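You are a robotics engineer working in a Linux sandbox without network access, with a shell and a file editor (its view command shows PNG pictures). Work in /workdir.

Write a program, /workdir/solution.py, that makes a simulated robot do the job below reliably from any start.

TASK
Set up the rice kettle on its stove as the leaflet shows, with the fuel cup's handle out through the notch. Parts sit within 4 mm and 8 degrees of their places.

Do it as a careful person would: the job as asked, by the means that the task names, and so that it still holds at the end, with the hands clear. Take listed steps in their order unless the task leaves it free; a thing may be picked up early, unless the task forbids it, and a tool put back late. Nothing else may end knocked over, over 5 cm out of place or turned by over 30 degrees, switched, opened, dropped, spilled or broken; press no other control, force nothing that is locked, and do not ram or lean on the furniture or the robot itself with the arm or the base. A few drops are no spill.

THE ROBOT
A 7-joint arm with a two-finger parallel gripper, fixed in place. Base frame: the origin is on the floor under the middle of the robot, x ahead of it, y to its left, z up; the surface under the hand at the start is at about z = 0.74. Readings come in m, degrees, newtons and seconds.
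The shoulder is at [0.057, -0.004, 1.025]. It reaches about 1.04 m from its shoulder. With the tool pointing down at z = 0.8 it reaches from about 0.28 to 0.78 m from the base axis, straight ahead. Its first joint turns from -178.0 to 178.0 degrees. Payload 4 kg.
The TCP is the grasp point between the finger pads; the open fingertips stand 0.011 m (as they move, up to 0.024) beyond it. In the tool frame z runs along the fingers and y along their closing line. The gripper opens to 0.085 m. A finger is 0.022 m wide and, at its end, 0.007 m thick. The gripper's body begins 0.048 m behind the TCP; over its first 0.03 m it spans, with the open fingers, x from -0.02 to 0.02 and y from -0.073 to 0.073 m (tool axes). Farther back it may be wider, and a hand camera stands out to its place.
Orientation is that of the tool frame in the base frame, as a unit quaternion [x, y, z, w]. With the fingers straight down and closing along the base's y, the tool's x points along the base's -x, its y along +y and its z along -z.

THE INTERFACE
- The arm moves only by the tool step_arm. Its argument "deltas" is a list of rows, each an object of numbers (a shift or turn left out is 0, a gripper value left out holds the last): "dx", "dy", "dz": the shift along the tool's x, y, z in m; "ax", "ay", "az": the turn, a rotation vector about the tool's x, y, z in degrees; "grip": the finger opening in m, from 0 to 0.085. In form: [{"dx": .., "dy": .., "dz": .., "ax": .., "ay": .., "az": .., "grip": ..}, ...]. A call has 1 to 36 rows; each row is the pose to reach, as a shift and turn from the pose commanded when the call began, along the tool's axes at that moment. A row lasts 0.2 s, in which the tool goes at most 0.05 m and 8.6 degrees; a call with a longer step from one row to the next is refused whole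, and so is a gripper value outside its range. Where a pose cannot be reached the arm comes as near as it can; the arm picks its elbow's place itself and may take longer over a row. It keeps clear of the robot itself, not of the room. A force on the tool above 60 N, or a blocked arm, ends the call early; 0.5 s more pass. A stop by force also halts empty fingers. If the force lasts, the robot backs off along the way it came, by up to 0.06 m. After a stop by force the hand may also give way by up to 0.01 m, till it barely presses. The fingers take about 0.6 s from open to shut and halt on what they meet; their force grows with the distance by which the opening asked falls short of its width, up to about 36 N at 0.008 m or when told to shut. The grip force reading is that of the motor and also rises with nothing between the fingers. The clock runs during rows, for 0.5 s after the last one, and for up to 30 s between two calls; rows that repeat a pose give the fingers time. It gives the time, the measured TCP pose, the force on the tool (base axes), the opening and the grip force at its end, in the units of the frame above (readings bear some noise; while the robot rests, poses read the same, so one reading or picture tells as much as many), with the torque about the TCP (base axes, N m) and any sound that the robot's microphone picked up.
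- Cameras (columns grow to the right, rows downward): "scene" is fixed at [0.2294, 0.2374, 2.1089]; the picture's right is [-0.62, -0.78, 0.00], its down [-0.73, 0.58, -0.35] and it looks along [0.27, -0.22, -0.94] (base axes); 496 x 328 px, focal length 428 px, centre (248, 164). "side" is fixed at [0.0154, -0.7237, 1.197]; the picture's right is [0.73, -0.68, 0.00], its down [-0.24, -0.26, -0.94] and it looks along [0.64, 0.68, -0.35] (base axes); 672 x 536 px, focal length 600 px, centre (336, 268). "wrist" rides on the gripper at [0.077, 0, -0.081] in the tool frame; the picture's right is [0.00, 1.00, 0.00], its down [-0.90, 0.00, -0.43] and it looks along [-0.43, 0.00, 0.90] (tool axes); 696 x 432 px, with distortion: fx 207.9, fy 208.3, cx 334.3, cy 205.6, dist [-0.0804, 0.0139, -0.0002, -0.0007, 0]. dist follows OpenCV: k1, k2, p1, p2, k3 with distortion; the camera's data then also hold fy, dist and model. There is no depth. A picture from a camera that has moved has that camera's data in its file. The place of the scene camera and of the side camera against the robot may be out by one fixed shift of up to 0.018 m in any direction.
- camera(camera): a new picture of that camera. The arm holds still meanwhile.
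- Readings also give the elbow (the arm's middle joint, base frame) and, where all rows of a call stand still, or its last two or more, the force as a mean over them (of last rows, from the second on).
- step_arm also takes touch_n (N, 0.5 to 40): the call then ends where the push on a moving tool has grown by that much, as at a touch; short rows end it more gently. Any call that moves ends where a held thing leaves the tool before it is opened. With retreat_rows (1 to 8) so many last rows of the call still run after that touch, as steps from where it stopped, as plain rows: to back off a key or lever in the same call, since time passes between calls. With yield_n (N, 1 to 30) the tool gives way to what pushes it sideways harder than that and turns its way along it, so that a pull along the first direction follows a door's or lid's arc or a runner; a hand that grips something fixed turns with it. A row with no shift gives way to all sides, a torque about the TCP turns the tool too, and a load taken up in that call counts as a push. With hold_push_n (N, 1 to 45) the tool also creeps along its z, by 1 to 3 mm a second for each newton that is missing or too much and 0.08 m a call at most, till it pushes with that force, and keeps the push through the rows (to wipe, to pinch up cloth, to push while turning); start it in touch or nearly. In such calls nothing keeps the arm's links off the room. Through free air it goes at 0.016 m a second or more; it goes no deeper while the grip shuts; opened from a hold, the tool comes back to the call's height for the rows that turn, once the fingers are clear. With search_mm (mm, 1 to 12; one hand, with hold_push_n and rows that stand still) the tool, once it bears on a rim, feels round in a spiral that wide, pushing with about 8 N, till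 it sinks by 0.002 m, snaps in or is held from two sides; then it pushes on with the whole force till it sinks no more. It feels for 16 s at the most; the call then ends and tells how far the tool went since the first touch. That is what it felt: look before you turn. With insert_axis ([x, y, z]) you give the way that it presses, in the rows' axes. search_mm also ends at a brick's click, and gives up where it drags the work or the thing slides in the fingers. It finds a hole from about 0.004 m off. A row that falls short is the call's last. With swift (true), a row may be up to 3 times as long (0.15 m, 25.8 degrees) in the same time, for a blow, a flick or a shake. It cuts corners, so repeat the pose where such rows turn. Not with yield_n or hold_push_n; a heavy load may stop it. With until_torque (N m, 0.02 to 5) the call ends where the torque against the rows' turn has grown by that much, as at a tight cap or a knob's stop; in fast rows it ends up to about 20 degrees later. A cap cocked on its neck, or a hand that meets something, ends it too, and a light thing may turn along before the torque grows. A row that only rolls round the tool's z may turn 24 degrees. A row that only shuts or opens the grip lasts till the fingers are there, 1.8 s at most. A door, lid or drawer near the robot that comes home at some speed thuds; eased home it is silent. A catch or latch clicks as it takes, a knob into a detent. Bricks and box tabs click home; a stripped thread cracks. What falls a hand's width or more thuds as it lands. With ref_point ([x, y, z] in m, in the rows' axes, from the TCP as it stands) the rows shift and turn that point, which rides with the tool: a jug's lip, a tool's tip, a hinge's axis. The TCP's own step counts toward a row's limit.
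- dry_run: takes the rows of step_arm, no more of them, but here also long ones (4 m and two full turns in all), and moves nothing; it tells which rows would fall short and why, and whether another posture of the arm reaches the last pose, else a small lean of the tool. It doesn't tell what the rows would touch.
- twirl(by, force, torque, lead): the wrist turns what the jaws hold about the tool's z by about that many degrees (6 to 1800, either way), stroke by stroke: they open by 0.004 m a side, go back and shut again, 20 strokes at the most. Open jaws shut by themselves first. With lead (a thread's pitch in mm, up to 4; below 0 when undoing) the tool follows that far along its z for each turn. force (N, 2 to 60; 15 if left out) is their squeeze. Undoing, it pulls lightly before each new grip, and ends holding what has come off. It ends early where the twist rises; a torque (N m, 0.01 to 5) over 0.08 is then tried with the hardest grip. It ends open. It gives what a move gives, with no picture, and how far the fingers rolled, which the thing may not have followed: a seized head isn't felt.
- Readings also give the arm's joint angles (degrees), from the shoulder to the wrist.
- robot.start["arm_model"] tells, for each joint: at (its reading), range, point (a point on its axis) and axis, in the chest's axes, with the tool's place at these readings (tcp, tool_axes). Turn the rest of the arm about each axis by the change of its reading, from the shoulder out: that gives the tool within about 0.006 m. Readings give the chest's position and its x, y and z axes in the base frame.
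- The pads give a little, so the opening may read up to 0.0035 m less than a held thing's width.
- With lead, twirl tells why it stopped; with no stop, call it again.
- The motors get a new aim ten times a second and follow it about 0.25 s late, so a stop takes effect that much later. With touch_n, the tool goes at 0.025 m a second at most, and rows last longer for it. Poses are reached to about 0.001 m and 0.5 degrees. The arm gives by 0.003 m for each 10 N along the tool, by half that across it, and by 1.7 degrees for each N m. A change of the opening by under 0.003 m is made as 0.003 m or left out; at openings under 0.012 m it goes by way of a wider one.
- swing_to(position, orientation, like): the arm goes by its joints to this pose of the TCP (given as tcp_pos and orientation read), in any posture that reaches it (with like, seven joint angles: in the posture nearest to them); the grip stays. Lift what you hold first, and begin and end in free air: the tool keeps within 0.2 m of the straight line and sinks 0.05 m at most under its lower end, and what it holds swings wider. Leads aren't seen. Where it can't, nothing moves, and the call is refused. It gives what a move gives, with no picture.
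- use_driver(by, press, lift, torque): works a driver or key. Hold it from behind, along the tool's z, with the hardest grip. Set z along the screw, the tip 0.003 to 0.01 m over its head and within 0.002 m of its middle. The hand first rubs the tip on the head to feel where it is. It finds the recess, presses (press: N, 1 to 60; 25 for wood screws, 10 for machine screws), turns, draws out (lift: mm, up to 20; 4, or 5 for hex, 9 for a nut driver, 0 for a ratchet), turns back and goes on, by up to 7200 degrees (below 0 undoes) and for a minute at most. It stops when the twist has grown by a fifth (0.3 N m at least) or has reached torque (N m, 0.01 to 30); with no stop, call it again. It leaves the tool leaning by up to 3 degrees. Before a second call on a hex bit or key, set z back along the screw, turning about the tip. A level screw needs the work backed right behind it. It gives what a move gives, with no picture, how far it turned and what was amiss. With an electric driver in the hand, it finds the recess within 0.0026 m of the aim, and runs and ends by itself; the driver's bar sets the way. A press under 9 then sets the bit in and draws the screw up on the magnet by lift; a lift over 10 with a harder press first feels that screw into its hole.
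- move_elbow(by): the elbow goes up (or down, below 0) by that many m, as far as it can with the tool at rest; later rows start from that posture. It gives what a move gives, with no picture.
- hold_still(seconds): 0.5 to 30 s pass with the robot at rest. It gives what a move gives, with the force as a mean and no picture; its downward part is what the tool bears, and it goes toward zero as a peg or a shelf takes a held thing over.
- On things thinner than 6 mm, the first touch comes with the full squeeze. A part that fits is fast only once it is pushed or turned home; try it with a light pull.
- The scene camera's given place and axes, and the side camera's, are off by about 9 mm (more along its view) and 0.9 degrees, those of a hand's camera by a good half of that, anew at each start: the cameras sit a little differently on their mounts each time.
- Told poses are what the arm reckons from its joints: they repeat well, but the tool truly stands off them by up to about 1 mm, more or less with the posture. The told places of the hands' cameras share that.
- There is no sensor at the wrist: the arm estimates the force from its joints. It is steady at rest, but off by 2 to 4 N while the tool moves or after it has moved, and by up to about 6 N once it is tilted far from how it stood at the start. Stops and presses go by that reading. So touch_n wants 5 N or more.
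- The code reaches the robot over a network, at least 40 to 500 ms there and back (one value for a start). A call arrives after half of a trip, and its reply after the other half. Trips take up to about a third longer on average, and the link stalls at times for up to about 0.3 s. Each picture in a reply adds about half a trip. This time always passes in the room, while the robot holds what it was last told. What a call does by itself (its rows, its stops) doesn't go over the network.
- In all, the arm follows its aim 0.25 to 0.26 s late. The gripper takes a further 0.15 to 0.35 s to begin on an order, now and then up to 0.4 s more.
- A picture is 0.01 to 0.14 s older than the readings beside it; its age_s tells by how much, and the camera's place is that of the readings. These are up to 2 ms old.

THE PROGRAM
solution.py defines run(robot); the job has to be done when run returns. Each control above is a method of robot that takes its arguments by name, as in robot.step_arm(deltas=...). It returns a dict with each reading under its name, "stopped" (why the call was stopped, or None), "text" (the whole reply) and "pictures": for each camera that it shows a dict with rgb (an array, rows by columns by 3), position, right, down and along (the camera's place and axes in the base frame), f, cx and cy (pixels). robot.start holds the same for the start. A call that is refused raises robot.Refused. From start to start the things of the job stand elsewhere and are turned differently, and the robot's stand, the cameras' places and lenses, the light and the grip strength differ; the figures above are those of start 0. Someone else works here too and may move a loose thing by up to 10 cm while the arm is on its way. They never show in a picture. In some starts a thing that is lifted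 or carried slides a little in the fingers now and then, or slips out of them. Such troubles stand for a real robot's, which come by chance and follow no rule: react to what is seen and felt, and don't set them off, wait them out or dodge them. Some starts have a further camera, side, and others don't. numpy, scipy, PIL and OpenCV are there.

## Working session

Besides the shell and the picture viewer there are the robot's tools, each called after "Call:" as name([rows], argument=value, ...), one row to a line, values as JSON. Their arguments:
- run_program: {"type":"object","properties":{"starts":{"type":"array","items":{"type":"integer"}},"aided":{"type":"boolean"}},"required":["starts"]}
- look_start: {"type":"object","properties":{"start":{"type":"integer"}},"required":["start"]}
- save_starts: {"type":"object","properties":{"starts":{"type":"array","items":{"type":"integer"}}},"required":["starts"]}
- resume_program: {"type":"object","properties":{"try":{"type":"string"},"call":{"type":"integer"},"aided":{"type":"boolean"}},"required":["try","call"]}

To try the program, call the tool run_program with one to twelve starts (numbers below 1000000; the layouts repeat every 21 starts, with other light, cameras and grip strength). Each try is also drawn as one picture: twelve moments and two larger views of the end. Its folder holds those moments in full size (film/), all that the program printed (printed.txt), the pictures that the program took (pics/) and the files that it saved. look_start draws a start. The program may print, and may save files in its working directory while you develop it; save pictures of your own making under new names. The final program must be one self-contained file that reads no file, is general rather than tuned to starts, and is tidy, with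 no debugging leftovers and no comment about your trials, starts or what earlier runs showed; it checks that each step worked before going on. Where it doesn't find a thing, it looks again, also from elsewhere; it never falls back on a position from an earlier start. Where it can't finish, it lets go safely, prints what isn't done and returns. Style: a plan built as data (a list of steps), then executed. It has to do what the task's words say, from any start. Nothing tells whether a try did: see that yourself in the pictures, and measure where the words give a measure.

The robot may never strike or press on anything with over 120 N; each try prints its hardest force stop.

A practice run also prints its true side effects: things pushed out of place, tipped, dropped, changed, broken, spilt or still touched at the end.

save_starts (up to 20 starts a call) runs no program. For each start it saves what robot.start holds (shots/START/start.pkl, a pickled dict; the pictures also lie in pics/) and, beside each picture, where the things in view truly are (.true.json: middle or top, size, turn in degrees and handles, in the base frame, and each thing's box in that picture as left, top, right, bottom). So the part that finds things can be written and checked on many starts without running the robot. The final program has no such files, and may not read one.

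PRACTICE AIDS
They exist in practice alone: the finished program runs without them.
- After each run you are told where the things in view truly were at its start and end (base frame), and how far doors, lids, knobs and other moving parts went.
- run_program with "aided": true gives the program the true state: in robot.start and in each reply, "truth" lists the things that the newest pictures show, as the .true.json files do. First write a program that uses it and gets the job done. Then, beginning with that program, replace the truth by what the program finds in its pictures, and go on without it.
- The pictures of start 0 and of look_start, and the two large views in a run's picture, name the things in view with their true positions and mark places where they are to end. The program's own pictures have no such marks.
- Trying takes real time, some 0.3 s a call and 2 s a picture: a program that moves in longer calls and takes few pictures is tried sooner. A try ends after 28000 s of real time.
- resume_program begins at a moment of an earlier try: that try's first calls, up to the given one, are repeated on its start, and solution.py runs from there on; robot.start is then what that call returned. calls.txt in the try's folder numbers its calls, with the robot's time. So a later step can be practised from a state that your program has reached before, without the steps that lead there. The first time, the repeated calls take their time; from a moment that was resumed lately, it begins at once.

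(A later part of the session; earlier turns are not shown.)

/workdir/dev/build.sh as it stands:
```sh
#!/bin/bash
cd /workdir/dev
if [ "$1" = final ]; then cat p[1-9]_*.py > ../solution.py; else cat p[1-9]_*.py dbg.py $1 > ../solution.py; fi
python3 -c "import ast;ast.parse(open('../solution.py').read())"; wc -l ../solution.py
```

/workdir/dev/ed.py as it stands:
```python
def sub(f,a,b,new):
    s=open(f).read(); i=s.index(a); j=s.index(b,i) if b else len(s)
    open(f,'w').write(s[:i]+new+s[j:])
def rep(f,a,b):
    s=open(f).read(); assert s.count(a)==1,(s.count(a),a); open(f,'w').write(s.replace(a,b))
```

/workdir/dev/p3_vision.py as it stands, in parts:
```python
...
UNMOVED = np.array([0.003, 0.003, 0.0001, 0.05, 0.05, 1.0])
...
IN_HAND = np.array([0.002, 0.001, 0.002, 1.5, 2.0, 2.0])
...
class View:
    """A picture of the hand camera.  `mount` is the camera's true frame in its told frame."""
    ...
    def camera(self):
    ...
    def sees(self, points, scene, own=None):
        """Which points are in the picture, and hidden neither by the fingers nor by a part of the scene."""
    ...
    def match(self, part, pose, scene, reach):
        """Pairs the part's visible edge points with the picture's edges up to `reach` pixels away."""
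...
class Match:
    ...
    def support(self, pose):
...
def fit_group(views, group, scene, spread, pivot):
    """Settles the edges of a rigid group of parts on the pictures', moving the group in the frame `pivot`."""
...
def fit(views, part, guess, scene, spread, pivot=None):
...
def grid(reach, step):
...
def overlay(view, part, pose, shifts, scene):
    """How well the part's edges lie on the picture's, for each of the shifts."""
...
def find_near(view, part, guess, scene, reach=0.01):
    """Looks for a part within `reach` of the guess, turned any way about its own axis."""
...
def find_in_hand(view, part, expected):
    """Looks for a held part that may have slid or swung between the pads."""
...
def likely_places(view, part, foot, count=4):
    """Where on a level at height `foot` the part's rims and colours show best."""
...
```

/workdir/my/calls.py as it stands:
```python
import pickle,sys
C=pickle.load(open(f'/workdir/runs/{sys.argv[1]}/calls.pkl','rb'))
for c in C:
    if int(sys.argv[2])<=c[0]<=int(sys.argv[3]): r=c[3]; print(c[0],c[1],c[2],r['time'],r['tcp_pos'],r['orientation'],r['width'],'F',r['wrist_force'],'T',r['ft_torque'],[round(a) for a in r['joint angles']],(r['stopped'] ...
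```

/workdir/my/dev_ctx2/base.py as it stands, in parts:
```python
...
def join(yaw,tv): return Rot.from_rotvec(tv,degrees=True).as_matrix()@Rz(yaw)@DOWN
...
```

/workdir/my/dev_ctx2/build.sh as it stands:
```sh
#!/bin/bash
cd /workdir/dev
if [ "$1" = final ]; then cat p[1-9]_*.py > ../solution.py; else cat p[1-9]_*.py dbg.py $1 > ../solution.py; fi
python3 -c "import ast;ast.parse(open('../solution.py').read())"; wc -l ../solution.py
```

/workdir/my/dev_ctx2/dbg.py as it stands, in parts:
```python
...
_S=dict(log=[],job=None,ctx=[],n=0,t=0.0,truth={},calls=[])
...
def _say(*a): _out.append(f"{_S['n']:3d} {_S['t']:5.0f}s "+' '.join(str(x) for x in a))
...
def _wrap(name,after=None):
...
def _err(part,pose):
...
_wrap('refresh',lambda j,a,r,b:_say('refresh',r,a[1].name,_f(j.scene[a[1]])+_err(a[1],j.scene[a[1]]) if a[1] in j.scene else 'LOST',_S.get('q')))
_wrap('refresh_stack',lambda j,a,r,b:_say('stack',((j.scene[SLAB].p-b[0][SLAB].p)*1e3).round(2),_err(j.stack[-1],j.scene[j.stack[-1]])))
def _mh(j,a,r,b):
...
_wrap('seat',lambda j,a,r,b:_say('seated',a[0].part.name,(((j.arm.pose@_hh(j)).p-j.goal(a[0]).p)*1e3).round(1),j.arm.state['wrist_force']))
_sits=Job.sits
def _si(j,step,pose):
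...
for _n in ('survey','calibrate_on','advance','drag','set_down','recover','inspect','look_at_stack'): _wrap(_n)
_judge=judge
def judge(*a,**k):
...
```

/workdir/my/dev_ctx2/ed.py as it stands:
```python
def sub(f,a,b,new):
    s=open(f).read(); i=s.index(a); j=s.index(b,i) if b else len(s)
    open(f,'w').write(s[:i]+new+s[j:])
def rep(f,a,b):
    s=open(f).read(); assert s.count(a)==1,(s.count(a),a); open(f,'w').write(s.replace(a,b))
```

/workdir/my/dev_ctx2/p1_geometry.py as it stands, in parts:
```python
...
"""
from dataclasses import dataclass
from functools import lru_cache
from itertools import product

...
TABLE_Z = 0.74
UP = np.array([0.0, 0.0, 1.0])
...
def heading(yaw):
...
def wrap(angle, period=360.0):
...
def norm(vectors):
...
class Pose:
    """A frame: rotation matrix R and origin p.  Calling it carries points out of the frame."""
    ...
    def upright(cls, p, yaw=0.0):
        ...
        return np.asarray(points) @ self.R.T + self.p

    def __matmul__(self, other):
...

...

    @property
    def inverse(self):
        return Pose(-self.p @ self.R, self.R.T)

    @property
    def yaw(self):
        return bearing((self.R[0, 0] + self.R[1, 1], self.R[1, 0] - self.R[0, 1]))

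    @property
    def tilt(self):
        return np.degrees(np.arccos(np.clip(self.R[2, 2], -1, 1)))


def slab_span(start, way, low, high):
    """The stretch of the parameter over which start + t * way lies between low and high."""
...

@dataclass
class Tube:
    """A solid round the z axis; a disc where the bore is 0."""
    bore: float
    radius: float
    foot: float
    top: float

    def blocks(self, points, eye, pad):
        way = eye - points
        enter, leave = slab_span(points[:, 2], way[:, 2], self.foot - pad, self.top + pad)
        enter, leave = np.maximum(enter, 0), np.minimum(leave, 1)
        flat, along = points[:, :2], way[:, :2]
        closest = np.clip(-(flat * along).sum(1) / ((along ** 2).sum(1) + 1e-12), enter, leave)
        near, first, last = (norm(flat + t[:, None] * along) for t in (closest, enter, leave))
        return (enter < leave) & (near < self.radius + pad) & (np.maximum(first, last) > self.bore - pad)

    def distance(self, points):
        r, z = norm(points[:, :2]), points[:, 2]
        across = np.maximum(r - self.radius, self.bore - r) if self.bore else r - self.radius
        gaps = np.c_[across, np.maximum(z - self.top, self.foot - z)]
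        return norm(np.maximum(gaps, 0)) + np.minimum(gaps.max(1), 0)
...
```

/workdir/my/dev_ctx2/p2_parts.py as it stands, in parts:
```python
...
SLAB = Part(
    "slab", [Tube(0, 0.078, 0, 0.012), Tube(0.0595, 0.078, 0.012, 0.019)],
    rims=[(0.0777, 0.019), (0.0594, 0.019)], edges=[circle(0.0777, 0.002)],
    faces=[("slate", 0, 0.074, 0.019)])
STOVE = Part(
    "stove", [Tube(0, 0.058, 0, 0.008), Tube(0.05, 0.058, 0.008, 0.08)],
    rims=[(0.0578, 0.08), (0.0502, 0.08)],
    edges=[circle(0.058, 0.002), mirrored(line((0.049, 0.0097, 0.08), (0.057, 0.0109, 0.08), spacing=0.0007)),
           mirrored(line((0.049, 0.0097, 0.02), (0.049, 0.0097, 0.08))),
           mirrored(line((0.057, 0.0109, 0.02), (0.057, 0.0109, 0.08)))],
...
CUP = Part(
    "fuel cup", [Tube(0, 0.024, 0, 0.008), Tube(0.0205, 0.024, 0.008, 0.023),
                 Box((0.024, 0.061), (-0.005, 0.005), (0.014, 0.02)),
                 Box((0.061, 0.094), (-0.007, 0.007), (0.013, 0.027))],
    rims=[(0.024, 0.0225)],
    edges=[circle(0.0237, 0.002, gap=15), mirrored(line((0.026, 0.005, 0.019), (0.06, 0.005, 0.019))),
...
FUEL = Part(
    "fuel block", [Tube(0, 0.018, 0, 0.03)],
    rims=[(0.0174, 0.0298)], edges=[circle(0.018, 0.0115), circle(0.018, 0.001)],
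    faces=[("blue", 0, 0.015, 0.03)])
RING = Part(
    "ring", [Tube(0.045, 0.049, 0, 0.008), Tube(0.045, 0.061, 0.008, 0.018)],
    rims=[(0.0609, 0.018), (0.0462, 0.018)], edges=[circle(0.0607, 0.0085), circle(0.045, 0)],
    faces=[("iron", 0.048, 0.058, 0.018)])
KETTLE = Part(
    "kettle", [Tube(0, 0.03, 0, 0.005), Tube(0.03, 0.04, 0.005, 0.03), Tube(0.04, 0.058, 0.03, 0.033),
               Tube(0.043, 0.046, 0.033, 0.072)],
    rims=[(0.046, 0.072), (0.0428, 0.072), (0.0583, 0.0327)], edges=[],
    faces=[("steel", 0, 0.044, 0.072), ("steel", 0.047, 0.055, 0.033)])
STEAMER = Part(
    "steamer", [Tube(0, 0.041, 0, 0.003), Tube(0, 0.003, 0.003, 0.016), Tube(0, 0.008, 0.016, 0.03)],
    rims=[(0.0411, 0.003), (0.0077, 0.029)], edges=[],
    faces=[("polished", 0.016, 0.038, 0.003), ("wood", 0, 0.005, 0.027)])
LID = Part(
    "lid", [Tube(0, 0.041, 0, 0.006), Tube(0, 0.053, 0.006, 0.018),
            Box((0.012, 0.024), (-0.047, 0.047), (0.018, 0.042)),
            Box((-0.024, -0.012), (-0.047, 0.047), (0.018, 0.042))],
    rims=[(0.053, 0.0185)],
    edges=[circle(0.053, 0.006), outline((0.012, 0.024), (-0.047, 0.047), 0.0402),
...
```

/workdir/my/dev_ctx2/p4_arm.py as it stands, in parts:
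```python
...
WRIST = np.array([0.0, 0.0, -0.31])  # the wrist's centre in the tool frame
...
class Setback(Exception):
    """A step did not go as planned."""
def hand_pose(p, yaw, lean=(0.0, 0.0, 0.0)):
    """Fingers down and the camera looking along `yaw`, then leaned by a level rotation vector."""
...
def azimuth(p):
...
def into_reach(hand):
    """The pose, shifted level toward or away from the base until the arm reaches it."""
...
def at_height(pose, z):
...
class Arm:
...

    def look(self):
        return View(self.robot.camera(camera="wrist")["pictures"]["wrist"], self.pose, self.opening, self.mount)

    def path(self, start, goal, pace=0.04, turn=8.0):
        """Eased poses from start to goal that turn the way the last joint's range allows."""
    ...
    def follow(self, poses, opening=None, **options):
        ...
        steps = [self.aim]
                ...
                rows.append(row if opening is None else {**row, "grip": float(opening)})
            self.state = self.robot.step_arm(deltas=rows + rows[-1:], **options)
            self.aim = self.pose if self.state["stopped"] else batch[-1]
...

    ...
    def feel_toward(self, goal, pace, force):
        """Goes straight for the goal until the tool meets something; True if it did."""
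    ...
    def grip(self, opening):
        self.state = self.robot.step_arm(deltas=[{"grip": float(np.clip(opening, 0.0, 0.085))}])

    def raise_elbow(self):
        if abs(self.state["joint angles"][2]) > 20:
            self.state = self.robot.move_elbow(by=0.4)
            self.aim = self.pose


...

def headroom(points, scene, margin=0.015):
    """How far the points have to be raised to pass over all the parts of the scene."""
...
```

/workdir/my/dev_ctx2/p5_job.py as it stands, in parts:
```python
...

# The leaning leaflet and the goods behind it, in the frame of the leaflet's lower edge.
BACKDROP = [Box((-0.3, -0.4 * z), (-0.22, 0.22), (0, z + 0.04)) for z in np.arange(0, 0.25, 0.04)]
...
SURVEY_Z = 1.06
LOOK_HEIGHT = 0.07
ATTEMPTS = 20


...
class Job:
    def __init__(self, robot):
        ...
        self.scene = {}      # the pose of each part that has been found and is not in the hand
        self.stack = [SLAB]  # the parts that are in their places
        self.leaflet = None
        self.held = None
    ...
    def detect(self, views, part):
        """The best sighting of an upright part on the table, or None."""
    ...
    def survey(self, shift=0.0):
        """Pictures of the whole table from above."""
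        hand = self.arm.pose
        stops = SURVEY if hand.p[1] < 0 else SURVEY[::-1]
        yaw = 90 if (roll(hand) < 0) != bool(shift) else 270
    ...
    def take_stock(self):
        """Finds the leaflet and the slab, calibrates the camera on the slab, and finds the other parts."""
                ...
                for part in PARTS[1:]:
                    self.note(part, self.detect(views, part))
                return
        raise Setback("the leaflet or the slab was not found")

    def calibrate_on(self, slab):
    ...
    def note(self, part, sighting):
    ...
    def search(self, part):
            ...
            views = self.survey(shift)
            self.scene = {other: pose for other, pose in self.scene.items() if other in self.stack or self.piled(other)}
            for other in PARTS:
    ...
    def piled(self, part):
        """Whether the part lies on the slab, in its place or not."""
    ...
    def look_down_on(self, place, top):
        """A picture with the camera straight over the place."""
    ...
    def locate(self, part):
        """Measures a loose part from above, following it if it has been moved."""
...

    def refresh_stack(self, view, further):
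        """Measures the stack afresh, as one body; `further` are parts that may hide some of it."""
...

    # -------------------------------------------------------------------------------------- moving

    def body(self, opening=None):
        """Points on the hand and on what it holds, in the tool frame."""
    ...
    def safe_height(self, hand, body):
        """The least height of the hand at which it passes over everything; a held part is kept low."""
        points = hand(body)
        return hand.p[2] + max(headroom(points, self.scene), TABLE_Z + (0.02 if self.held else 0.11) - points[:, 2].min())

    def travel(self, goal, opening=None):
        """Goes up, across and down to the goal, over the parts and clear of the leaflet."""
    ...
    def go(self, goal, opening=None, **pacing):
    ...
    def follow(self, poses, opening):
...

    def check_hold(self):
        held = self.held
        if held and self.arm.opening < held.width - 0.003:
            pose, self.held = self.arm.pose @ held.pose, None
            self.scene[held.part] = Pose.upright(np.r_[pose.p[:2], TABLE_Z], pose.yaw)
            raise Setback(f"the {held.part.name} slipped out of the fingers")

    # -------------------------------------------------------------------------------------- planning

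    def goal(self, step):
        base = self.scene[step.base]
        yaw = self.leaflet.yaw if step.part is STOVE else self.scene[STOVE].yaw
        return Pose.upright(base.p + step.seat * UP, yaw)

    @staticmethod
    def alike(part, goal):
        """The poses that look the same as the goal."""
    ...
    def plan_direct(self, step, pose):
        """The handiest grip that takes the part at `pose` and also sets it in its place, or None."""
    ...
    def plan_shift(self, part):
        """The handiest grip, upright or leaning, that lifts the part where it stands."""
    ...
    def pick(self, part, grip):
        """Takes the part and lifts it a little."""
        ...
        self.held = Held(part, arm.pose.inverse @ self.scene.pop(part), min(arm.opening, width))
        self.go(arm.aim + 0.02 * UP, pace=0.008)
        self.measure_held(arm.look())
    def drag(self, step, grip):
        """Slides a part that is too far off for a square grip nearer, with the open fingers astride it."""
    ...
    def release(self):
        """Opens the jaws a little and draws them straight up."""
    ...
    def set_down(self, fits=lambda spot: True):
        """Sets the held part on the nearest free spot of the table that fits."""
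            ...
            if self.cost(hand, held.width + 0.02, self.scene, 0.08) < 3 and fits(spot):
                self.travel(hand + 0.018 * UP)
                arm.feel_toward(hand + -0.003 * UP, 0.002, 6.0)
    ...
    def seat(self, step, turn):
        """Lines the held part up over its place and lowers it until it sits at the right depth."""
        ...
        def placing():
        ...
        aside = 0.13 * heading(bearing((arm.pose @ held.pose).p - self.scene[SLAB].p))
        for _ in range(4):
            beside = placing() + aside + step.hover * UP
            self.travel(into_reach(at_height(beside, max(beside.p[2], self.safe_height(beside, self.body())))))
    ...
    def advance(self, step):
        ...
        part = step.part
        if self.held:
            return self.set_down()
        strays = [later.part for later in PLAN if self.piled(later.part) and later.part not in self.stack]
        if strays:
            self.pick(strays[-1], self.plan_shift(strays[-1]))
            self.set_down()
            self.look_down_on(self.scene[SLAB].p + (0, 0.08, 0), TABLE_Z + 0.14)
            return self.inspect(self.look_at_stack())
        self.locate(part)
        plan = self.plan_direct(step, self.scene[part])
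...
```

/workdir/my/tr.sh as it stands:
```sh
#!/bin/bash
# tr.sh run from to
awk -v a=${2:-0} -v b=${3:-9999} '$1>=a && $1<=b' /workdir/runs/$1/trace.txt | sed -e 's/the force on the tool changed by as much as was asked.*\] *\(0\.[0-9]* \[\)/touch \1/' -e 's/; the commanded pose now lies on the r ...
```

```bash
cd /workdir/dev; python3 - <<'E'
from ed import *
f='p4_arm.py'
rep(f,'''    def look(self):
        return View(self.robot.camera(camera="wrist")["pictures"]["wrist"], self.pose, self.opening, self.mount)
''','''    @property
    def flipped(self):
        """Whether the shoulder faces away from the hand, so that the first joint is near the end of its range."""
        return abs(self.state["joint angles"][0] - azimuth(self.pose(WRIST))) > 90

    def call(self, control, **arguments):
        try:
            return getattr(self.robot, control)(**arguments)
        except self.robot.Refused as refusal:
            raise Setback(f"the robot refused a call ({refusal})") from refusal

    def look(self):
        return View(self.call("camera", camera="wrist")["pictures"]["wrist"], self.pose, self.opening, self.mount)
''')
rep(f,'self.state = self.robot.step_arm(deltas=rows + rows[-1:], **options)','self.state = self.call("step_arm", deltas=rows + rows[-1:], **options)')
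rep(f,'self.state = self.robot.step_arm(deltas=[{"grip"','self.state = self.call("step_arm", deltas=[{"grip"')
rep(f,'''            self.state = self.robot.move_elbow(by=0.4)
            self.aim = self.pose
''','''            self.state = self.call("move_elbow", by=0.4)
            self.aim = self.pose

    def unflip(self):
        """Swings by the joints into the posture with the shoulder facing the hand and the elbow up."""
        hand = self.pose
        like = [float(azimuth(hand(WRIST))), 20.0, 0.0, 80.0, 0.0, 80.0, self.state["joint angles"][6]]
        self.state = self.call("swing_to", position=hand.p.tolist(), orientation=list(self.state["orientation"]), like=like)
        self.aim = self.pose
''')
rep(f,'def headroom(points, scene, margin=0.015):','def headroom(points, scene, margin):')
f='p5_job.py'
sub(f,'@dataclass\nclass Step','# The leaning leaflet','''@dataclass
class Step:
    """Set `part` on `base`."""
    part: Part
    base: Part
    level: float  # of its foot above the slab's foot
    hover: float  # how far above that it is lined up
    play: float   # how far it may be set off the base's axis, toward the slab's


PLAN = [
    Step(STOVE, SLAB, level=0.012, hover=0.02, play=0.0),
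    Step(CUP, STOVE, level=0.02, hover=0.085, play=0.002),
    Step(FUEL, CUP, level=0.028, hover=0.028, play=0.001),
    Step(RING, STOVE, level=0.084, hover=0.021, play=0.0),
    Step(KETTLE, RING, level=0.072, hover=0.043, play=0.002),
    Step(STEAMER, KETTLE, level=0.106, hover=0.051, play=0.0006),
    Step(LID, KETTLE, level=0.138, hover=0.019, play=0.0006),
]

''')
rep(f,'ATTEMPTS = 20\n','CARRY_HEIGHT = 0.025\nMOST_ACTIONS, MOST_SETBACKS = 70, 16\n')
rep(f,'''        self.stack = [SLAB]  # the parts that are in their places
''','''        self.stack = []      # the parts that have been seen in their places
        self.doubt = False   # whether something may have changed on the slab since it was last inspected
''')
rep(f,'''        hand = self.arm.pose
        stops =''','''        self.mend_posture()
        hand = self.arm.pose
        stops =''')
rep(f,'''                    self.note(part, self.detect(views, part))
                return
''','''                    self.note(part, self.detect(views, part))
                self.stack = [SLAB]
                return
''')
rep(f,'if other in self.stack or self.piled(other)}','if self.piled(other)}')
sub(f,'    def refresh_stack','    # -------------------------------------------------------------------------------------- moving','''    def refresh_stack(self, views, further):
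        """Measures the stack afresh as one body, with `further` hiding some of it; False if it is not where it was."""
        group, scene = {part: self.scene[part] for part in self.stack}, {**self.scene, **further}
        if sum(view.sees(pose(part.points), scene, part).sum() for view in views for part, pose in group.items()) < 30:
            return True
        shifts = grid(0.004, 0.001)
        scores = sum(overlay(view, part, pose, shifts, scene) for view in views for part, pose in group.items())
        group = {part: pose + shifts[scores.argmax()] for part, pose in group.items()}
        group = fit_group(views, group, scene, UNMOVED, group[SLAB])
        matches = [(pose, view.match(part, pose, {**scene, **group}, 1.5)) for view in views for part, pose in group.items()]
        if sum(match.support(pose) for pose, match in matches) < 0.3 * sum(len(match.points) for _, match in matches):
            return False
        self.move_pile(group[SLAB] @ self.scene[SLAB].inverse)
        return True

    def move_pile(self, motion):
        self.scene.update({part: motion @ pose for part, pose in self.scene.items() if self.piled(part)})

    def trace_stack(self):
        """Finds the stack again by its highest part, after it has been pushed aside."""
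        part = max(self.stack, key=lambda part: self.scene[part].p[2] + part.height)
        before = self.scene[part]
        for aside in (0.0, 0.08, -0.08):
            view = self.look_down_on(before.p + (0, aside, 0), before.p[2] + part.height + 0.06)
            for place in likely_places(view, part, before.p[2]):
                seen = find_near(view, part, Pose(place, before.R), {}, 0.005)
                if seen.sure and norm(place - before.p) < 0.13:
                    turn = wrap(seen.pose.yaw - before.yaw, part.period) if part.period else 0.0
                    return self.move_pile(Pose.upright(seen.pose.p, turn) @ Pose(-before.p))
        raise Setback("the stack was not found")

    def measure_held(self, view):
        """Measures the part in the hand, unless the fingers hide nearly all of it."""
        held = self.held
        seen = find_in_hand(view, held.part, view.hand @ held.pose)
        if seen.quality < 0.25:
            raise Setback(f"the {held.part.name} is not seen in the hand")
        if seen.sure and (seen.shown > 0.3 or not held.part.period):
            held.pose = view.hand.inverse @ seen.pose
        return seen

    def inspect(self):
        """Measures the parts on the slab from two places; up to the first that is out of place they are the stack."""
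        place = self.scene[SLAB].p
        top = max(pose.p[2] + part.height for part, pose in self.scene.items() if self.piled(part))
        aside = heading(azimuth(place) + 90)
        aside *= np.copysign(0.08, aside @ (self.arm.pose.p - place))
        views = [self.look_down_on(place + aside, top), self.look_down_on(place, top)]
        if not self.refresh_stack(views, {}):
            return self.trace_stack()
        pile = [step for step in PLAN if self.piled(step.part)]
        for step in pile:
            part, known = step.part, self.scene[step.part]
            seated = Pose.upright(np.r_[known.p[:2], self.scene[SLAB].p[2] + step.level], known.yaw)
            seen = find_seated(views, part, seated, self.scene)
            if step is pile[-1] and part not in self.stack:
                self.note(part, seen if seen.sure else None)
            elif seen.sure and seen.shown > 0.3 and seen.quality > judge(views, part, known, self.scene).quality + 0.05:
                self.scene[part] = seen.pose
        self.stack, self.doubt = [SLAB] + [step.part for step in takewhile(self.sits, PLAN)], False

    def sits(self, step):
        part = step.part
        if not self.piled(part):
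            return False
        pose, goal = self.scene[part], self.goal(step)
        middle = pose(part.height / 2 * UP)
        off = max(norm((middle - self.scene[base].p)[:2]) for base in (step.base, SLAB))
        turn = wrap(pose.yaw - goal.yaw, part.period) if part.period else 0.0
        return off < 0.003 and abs(pose.p[2] - goal.p[2]) < 0.0025 and pose.tilt < 3 and abs(turn) < 5

''')
rep(f,'''        return hand.p[2] + max(headroom(points, self.scene), TABLE_Z + (0.02 if self.held else 0.11) - points[:, 2].min())
''','''        if self.held:
            return hand.p[2] + headroom(points, self.scene, CARRY_HEIGHT)
        return hand.p[2] + max(headroom(points, self.scene, 0.015), TABLE_Z + 0.11 - points[:, 2].min())

    def mend_posture(self):
        if self.arm.flipped:
            self.go(into_reach(at_height(self.arm.aim, SURVEY_Z + 0.04)))
            self.arm.unflip()
''')
sub(f,'    def check_hold','    # -------------------------------------------------------------------------------------- planning','''    def check_hold(self):
        held = self.held
        if held and self.arm.opening < held.width - 0.003:
            pose, self.held = self.arm.pose @ held.pose, None
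            self.scene[held.part] = pose
            self.doubt |= norm((pose.p - self.scene[SLAB].p)[:2]) < 0.16
            if not self.piled(held.part):
                self.scene[held.part] = Pose.upright(np.r_[pose.p[:2], TABLE_Z], pose.yaw)
            raise Setback(f"the {held.part.name} slipped out of the fingers")

''')
sub(f,'    def goal(self, step)','    @staticmethod\n    def alike','''    def goal(self, step):
        slab, base = self.scene[SLAB].p, self.scene[step.base].p
        off = (base - slab) * [1, 1, 0]
        place = slab + off * max(0.0, 1 - step.play / (norm(off) + 1e-9)) + step.level * UP
        return Pose.upright(place, self.leaflet.yaw if step.part is STOVE else self.scene[STOVE].yaw)

''')
rep(f,'self.go(arm.aim + 0.02 * UP, pace=0.008)','self.go(arm.aim + CARRY_HEIGHT * UP, pace=0.008)')
rep(f,'self.travel(hand + 0.018 * UP)','self.travel(hand + CARRY_HEIGHT * UP)')
sub(f,'        for _ in range(4):\n            beside',None,'''        for leeway in (0.0035, 0.0035, 0.0035, 0.01):
            beside = placing() + aside + step.hover * UP
            self.travel(into_reach(at_height(beside, max(beside.p[2], self.safe_height(beside, self.body())))))
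            before = self.measure_held(arm.look())
            self.doubt = True
            self.travel(placing() + step.hover * UP)
            view = arm.look()
            seen = fit([view], part, view.hand @ held.pose, {}, IN_HAND / 4)
            if seen.quality < 0.6 * before.quality:
                continue
            held.pose = view.hand.inverse @ seen.pose
            if not self.refresh_stack([view], {part: seen.pose}):
                raise Setback("the stack is not where it was")
            hand = placing()
            self.go(hand + (step.hover - 0.005) * UP, pace=0.004, turn=3.0)
            if not arm.feel_toward(hand + 0.009 * UP, 0.004, 7.0):
                arm.feel_toward(hand + -0.002 * UP, 0.0015, 7.0)
            self.check_hold()
            if arm.pose.p[2] < hand.p[2] + leeway:
                return
            self.go(hand + step.hover * UP, pace=0.01)
        raise Setback(f"the {part.name} did not sink into its place")

    def advance(self, step):
        """Takes the next action that brings the step's part toward its place."""
        part = step.part
        strays = [later.part for later in PLAN if self.piled(later.part) and later.part not in self.stack]
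        if strays:
            self.doubt = True
            self.pick(strays[-1], self.plan_shift(strays[-1]))
            return self.set_down()
        self.locate(part)
        plan = self.plan_direct(step, self.scene[part])
        if plan is None:
            grip = self.plan_shift(part)
            if grip.cant:
                return self.drag(step, grip)
            self.pick(part, grip)
            return self.set_down(lambda spot: self.plan_direct(step, spot))
        self.pick(part, plan[0])
        self.seat(step, plan[1].yaw - self.goal(step).yaw)
        self.release()

    def remaining(self, plan):
        return [step for step in plan if step.part not in self.stack]

    def carry_out(self, plan):
        """Works through the plan; after a setback it goes on from what it then sees."""
        setbacks = 0
        for _ in range(MOST_ACTIONS):
            if setbacks == MOST_SETBACKS or not (self.remaining(plan) or self.doubt):
                return
            try:
                if self.held:
                    self.set_down()
                self.mend_posture()
                if not self.stack:
                    self.take_stock()
                elif self.doubt:
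                    self.inspect()
                else:
                    self.advance(self.remaining(plan)[0])
            except Setback as setback:
                print(f"Setback: {setback}.")
                setbacks += 1

    def withdraw(self):
        """Puts down what is still in the hand and takes the hand up, clear of everything."""
        arm = self.arm
        with suppress(Setback):
            if self.held:
                self.set_down()
        with suppress(Setback):
            if self.held:
                arm.feel_toward(at_height(arm.aim, TABLE_Z), 0.004, 6.0)
                self.release()
        with suppress(Setback):
            self.go(into_reach(at_height(arm.aim, max(arm.aim.p[2], SURVEY_Z))))


def run(robot):
    job = Job(robot)
    job.carry_out(PLAN)
    job.withdraw()
    undone = [step.part.name for step in job.remaining(PLAN)]
    if undone or job.doubt:
        print("Not finished. Not in place:", ", ".join(undone) or "none known, but the last check failed")
    else:
        print("The rice kettle is set up.")
''')
rep(f,'''        self.mend_posture()
        hand = self.arm.pose
        stops =''','''        hand = self.arm.pose
        stops =''')
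f='p1_geometry.py'
rep(f,'from dataclasses','from contextlib import suppress\nfrom dataclasses')
rep(f,'import product','import product, takewhile')
f='dbg.py'
sub(f,"_wrap('refresh_stack'","def _mh","""_wrap('refresh_stack',lambda j,a,r,b:_say('stack',r,((j.scene[SLAB].p-b[0][SLAB].p)*1e3).round(2),_err(j.stack[-1],j.scene[j.stack[-1]])))
""")
sub(f,"_sits=Job.sits","_judge=judge","""def _in(j,a,r,b):
    for s in PLAN:
        if j.piled(s.part) and (s.part not in j.stack or s.part is j.stack[-1]) and s.base in j.scene:
            pose=j.scene[s.part]; g=j.goal(s)
            _say('sits',s.part.name,s.part in j.stack,((pose.p-g.p)*1e3).round(1),'tilt',round(pose.tilt,1),'turn',round(wrap(pose.yaw-g.yaw,s.part.period or 1e-9),1),_S.get(s.part.name),_err(s.part,pose))
    for p in b[0]:
        if p not in j.scene: _say('LOST',p.name,_S.get(p.name))
_wrap('inspect',_in)
_fa=find_seated
def find_seated(*a):
    r=_fa(*a); _S[a[1].name]=f"q{r.quality:.2f} s{r.shown:.2f}"; return r
for _n in ('survey','calibrate_on','advance','drag','set_down','trace_stack'): _wrap(_n)
""")
E
./build.sh
```

```text
1434 ../solution.py
```

Call:
run_program(starts=[11,25], aided=true)

```text
start 11: the program ran to its end; ended at 465 s after 249 calls; force stops 0; side effects: none; picture: runs/014_start11/film.png
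truly, at the start (base frame, m): round stove slab middle [0.517, -0.038, 0.749], turned 91.0 degrees; clay stove middle [0.342, 0.029, 0.78], turned 27.0 degrees; iron fuel cup middle [0.737, 0.211, 0.753], turned 150.0 degrees; blue fuel block middle [0.78, -0.325, 0.755], turned -105.0 degrees; iron stove ring middle [0.742, 0.062, 0.749], turned -96.0 degrees; flanged rice kettle middle [0.471, -0.258, 0.776], turned 65.0 degrees; steamer insert middle [0.585, -0.469, 0.755], turned -45.0 degrees; wooden kettle lid middle [0.737, -0.222, 0.761], turned -98.0 degrees
truly, at the end (base frame, m): round stove slab middle [0.517, -0.038, 0.749], turned 91.0 degrees; clay stove middle [0.518, -0.038, 0.792], turned -86.0 degrees; iron fuel cup middle [0.482, -0.041, 0.773], turned -86.0 degrees; blue fuel block middle [0.517, -0.039, 0.783], turned -74.0 degrees; iron stove ring middle [0.518, -0.038, 0.833], turned -113.0 degrees; flanged rice kettle middle [0.517, -0.039, 0.848], turned 97.0 degrees; steamer insert middle [0.518, -0.038, 0.861], turned -12.0 degrees; wooden kettle lid middle [0.518, -0.038, 0.899], turned -86.0 degrees
The rice kettle is set up.

start 25: the program ran to its end; ended at 384 s after 222 calls; force stops 0; side effects: none; picture: runs/014_start25/film.png
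truly, at the start (base frame, m): round stove slab middle [0.734, 0.004, 0.749], turned -101.0 degrees; clay stove middle [0.427, 0.035, 0.78], turned -83.0 degrees; iron fuel cup middle [0.447, 0.269, 0.753], turned -130.0 degrees; blue fuel block middle [0.678, -0.174, 0.755], turned 105.0 degrees; iron stove ring middle [0.697, 0.237, 0.749], turned 153.0 degrees; flanged rice kettle middle [0.521, -0.168, 0.776], turned 80.0 degrees; steamer insert middle [0.71, -0.317, 0.755], turned 89.0 degrees; wooden kettle lid middle [0.831, -0.3, 0.761], turned -104.0 degrees
truly, at the end (base frame, m): round stove slab middle [0.734, 0.004, 0.749], turned -101.0 degrees; clay stove middle [0.734, 0.004, 0.792], turned -89.0 degrees; iron fuel cup middle [0.7, 0.003, 0.773], turned -88.0 degrees; blue fuel block middle [0.735, 0.005, 0.783], turned 118.0 degrees; iron stove ring middle [0.734, 0.004, 0.833], turned 137.0 degrees; flanged rice kettle middle [0.734, 0.004, 0.848], turned 95.0 degrees; steamer insert middle [0.734, 0.004, 0.861], turned 119.0 degrees; wooden kettle lid middle [0.733, 0.004, 0.899], turned -88.0 degrees; leaflet middle [1.0, 0.082, 0.873], turned -90.0 degrees
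The rice kettle is set up.
```

```bash
cd /workdir/my; ./tr.sh 014_start11 0 30; python3 calls.py 014_start11 0 4 | cut -c1-250;  grep -h "SETBACK\|sits\|LOST" ../runs/014_start11/trace.txt; ls ../runs/014_start11 ../runs/014_start11/film; cat ../runs/014_start11/printed.txt
```

```text
 5 23s pic 0 take_stock/survey
 7 26s pic 1 take_stock/survey
 9 29s pic 2 take_stock/survey
 11 32s pic 3 take_stock/survey
 13 39s pic 4 take_stock/calibrate_on
 16 45s pic 5 take_stock/calibrate_on
 19 50s pic 6 take_stock/calibrate_on
 22 56s pic 7 take_stock/calibrate_on
 22 56s mount [-1.05 -0.49 0.53] [-0.19 -0.41 0.52] leaflet [0.8575 -0.0700 0.7400 y-177.5 t0.0]
 22 56s slab [0.5175 -0.0391 0.7398 y0.3 t0.0]
 22 56s fuel block [0.7803 -0.3271 0.7400 y0.0 t0.0]
 22 56s lid [0.7372 -0.2251 0.7400 y172.0 t0.0]
 22 56s ring [0.7435 0.0598 0.7400 y-1.8 t0.0]
 22 56s fuel cup [0.7211 0.1787 0.7400 y62.5 t0.0]
 22 56s kettle [0.4715 -0.2597 0.7400 y-0.1 t0.0]
 22 56s stove [0.3417 0.0274 0.7400 y-63.4 t0.0]
 22 56s steamer [0.5853 -0.4717 0.7400 y0.0 t0.0]
 24 69s pic 8 advance:stove/locate
 26 73s pic 9 advance:stove/locate
 26 73s locate stove [0.3320 -0.0699 0.7400 y-61.6 t0.0] err [-0. -0.9 -0. ] -0.6 q0.68 s0.70
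 28 80s pic 10 advance:stove/pick
 28 80s refresh True stove [0.3326 -0.0702 0.7400 y-62.2 t0.0] err [ 0.6 -1.2 -0. ] -1.2 q0.69 s0.61
1 step_arm {} 7.8 [0.4817, -0.0451, 1.0915] [0.735, -0.678, 0.002, -0.001] 0.0853 F [-0.3, -1.3, -1.3] T [0.24, -0.02, 0.07] [146, -17, 145, 81, 10, 85, -86] 
2 step_arm {} 11.2 [0.4814, -0.0449, 1.1003] [0.001, 1.0, -0.001, 0.001] 0.0853 F [0.1, -2.4, -0.2] T [0.44, 0.03, -0.01] [157, -15, 162, 79, 5, 86, -176] 
3 swing_to {'position': [0.4814, -0.0449, 1.1003], 'orientation': [0.001, 1.0, -0.001, 0.001], 'like': [-6.007212754003877, 20.0, 0.0, 80.0, 0.0, 80.0, -175.5]} 19.0 [0.4813, -0.0446, 1.1006] [0.003, 1.0, 0.001, 0.002] 0.0853 F [0.7, 0.0, -0.9] T [0.
4 step_arm {} 22.9 [0.5012, -0.361, 1.0609] [0.708, -0.706, 0.002, 0.001] 0.0853 F [0.5, -1.2, -0.1] T [0.1, 0.15, 0.03] [-42, 38, -7, 50, 4, 92, -53] 
 49   113s sits stove True [ 1.   0.2 -0. ] tilt 0.0 turn 0.9 q0.60 s0.67  err [-0.5 -0.8 -0.2] -0.6
 93   196s sits fuel cup True [ 0.6 -0.2 -0. ] tilt 0.0 turn 0.3 q0.58 s0.65  err [ 0.3 -0.5 -0.2] -0.1
133   264s sits fuel block True [ 0.  -0.5  0. ] tilt 0.0 turn 0.0 q0.80 s0.56  err [-0.  -0.7 -0.1]
159   304s sits ring True [ 0.3 -0.   0. ] tilt 0.0 turn 0.0 q0.80 s0.73  err [ 0.3 -0.9 -0.1]
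183   345s sits kettle True [ 0.3 -0.5  0. ] tilt 0.0 turn 0.0 q0.73 s0.89  err [ 0.5 -0.7 -0.1]
208   389s sits steamer True [ 0.9 -0.   0. ] tilt 0.0 turn 0.0 q0.58 s0.87  err [ 0.5 -1.2 -0. ]
248   462s sits lid True [-0.2 -0.   0. ] tilt 0.0 turn 0.3 q0.67 s0.71  err [-0.3 -1.  -0. ] -0.2
../runs/014_start11:
calls.pkl
calls.txt
film
film.png
log.pkl
pics
printed.txt
solution.py
trace.txt

../runs/014_start11/film:
00_0s.png
01_32s.png
02_51s.png
03_86s.png
04_111s.png
05_140s.png
06_168s.png
07_212s.png
08_264s.png
09_330s.png
10_394s.png
11_465s.png
The rice kettle is set up.
```

```bash
cd /workdir/dev; python3 - <<'E'
from ed import *
f='p5_job.py'
rep(f,'''        if self.arm.flipped:
            self.go(into_reach(at_height(self.arm.aim, SURVEY_Z + 0.04)))
            self.arm.unflip()
''','''        arm = self.arm
        if arm.flipped:
            arm.follow([into_reach(at_height(arm.aim, SURVEY_Z + 0.04))])
            arm.follow(arm.path(arm.aim, hand_pose(arm.aim.p, azimuth(arm.aim.p) + 180)))
            arm.raise_elbow()
            arm.unflip()
''')
E
./build.sh
```

```text
1437 ../solution.py
```

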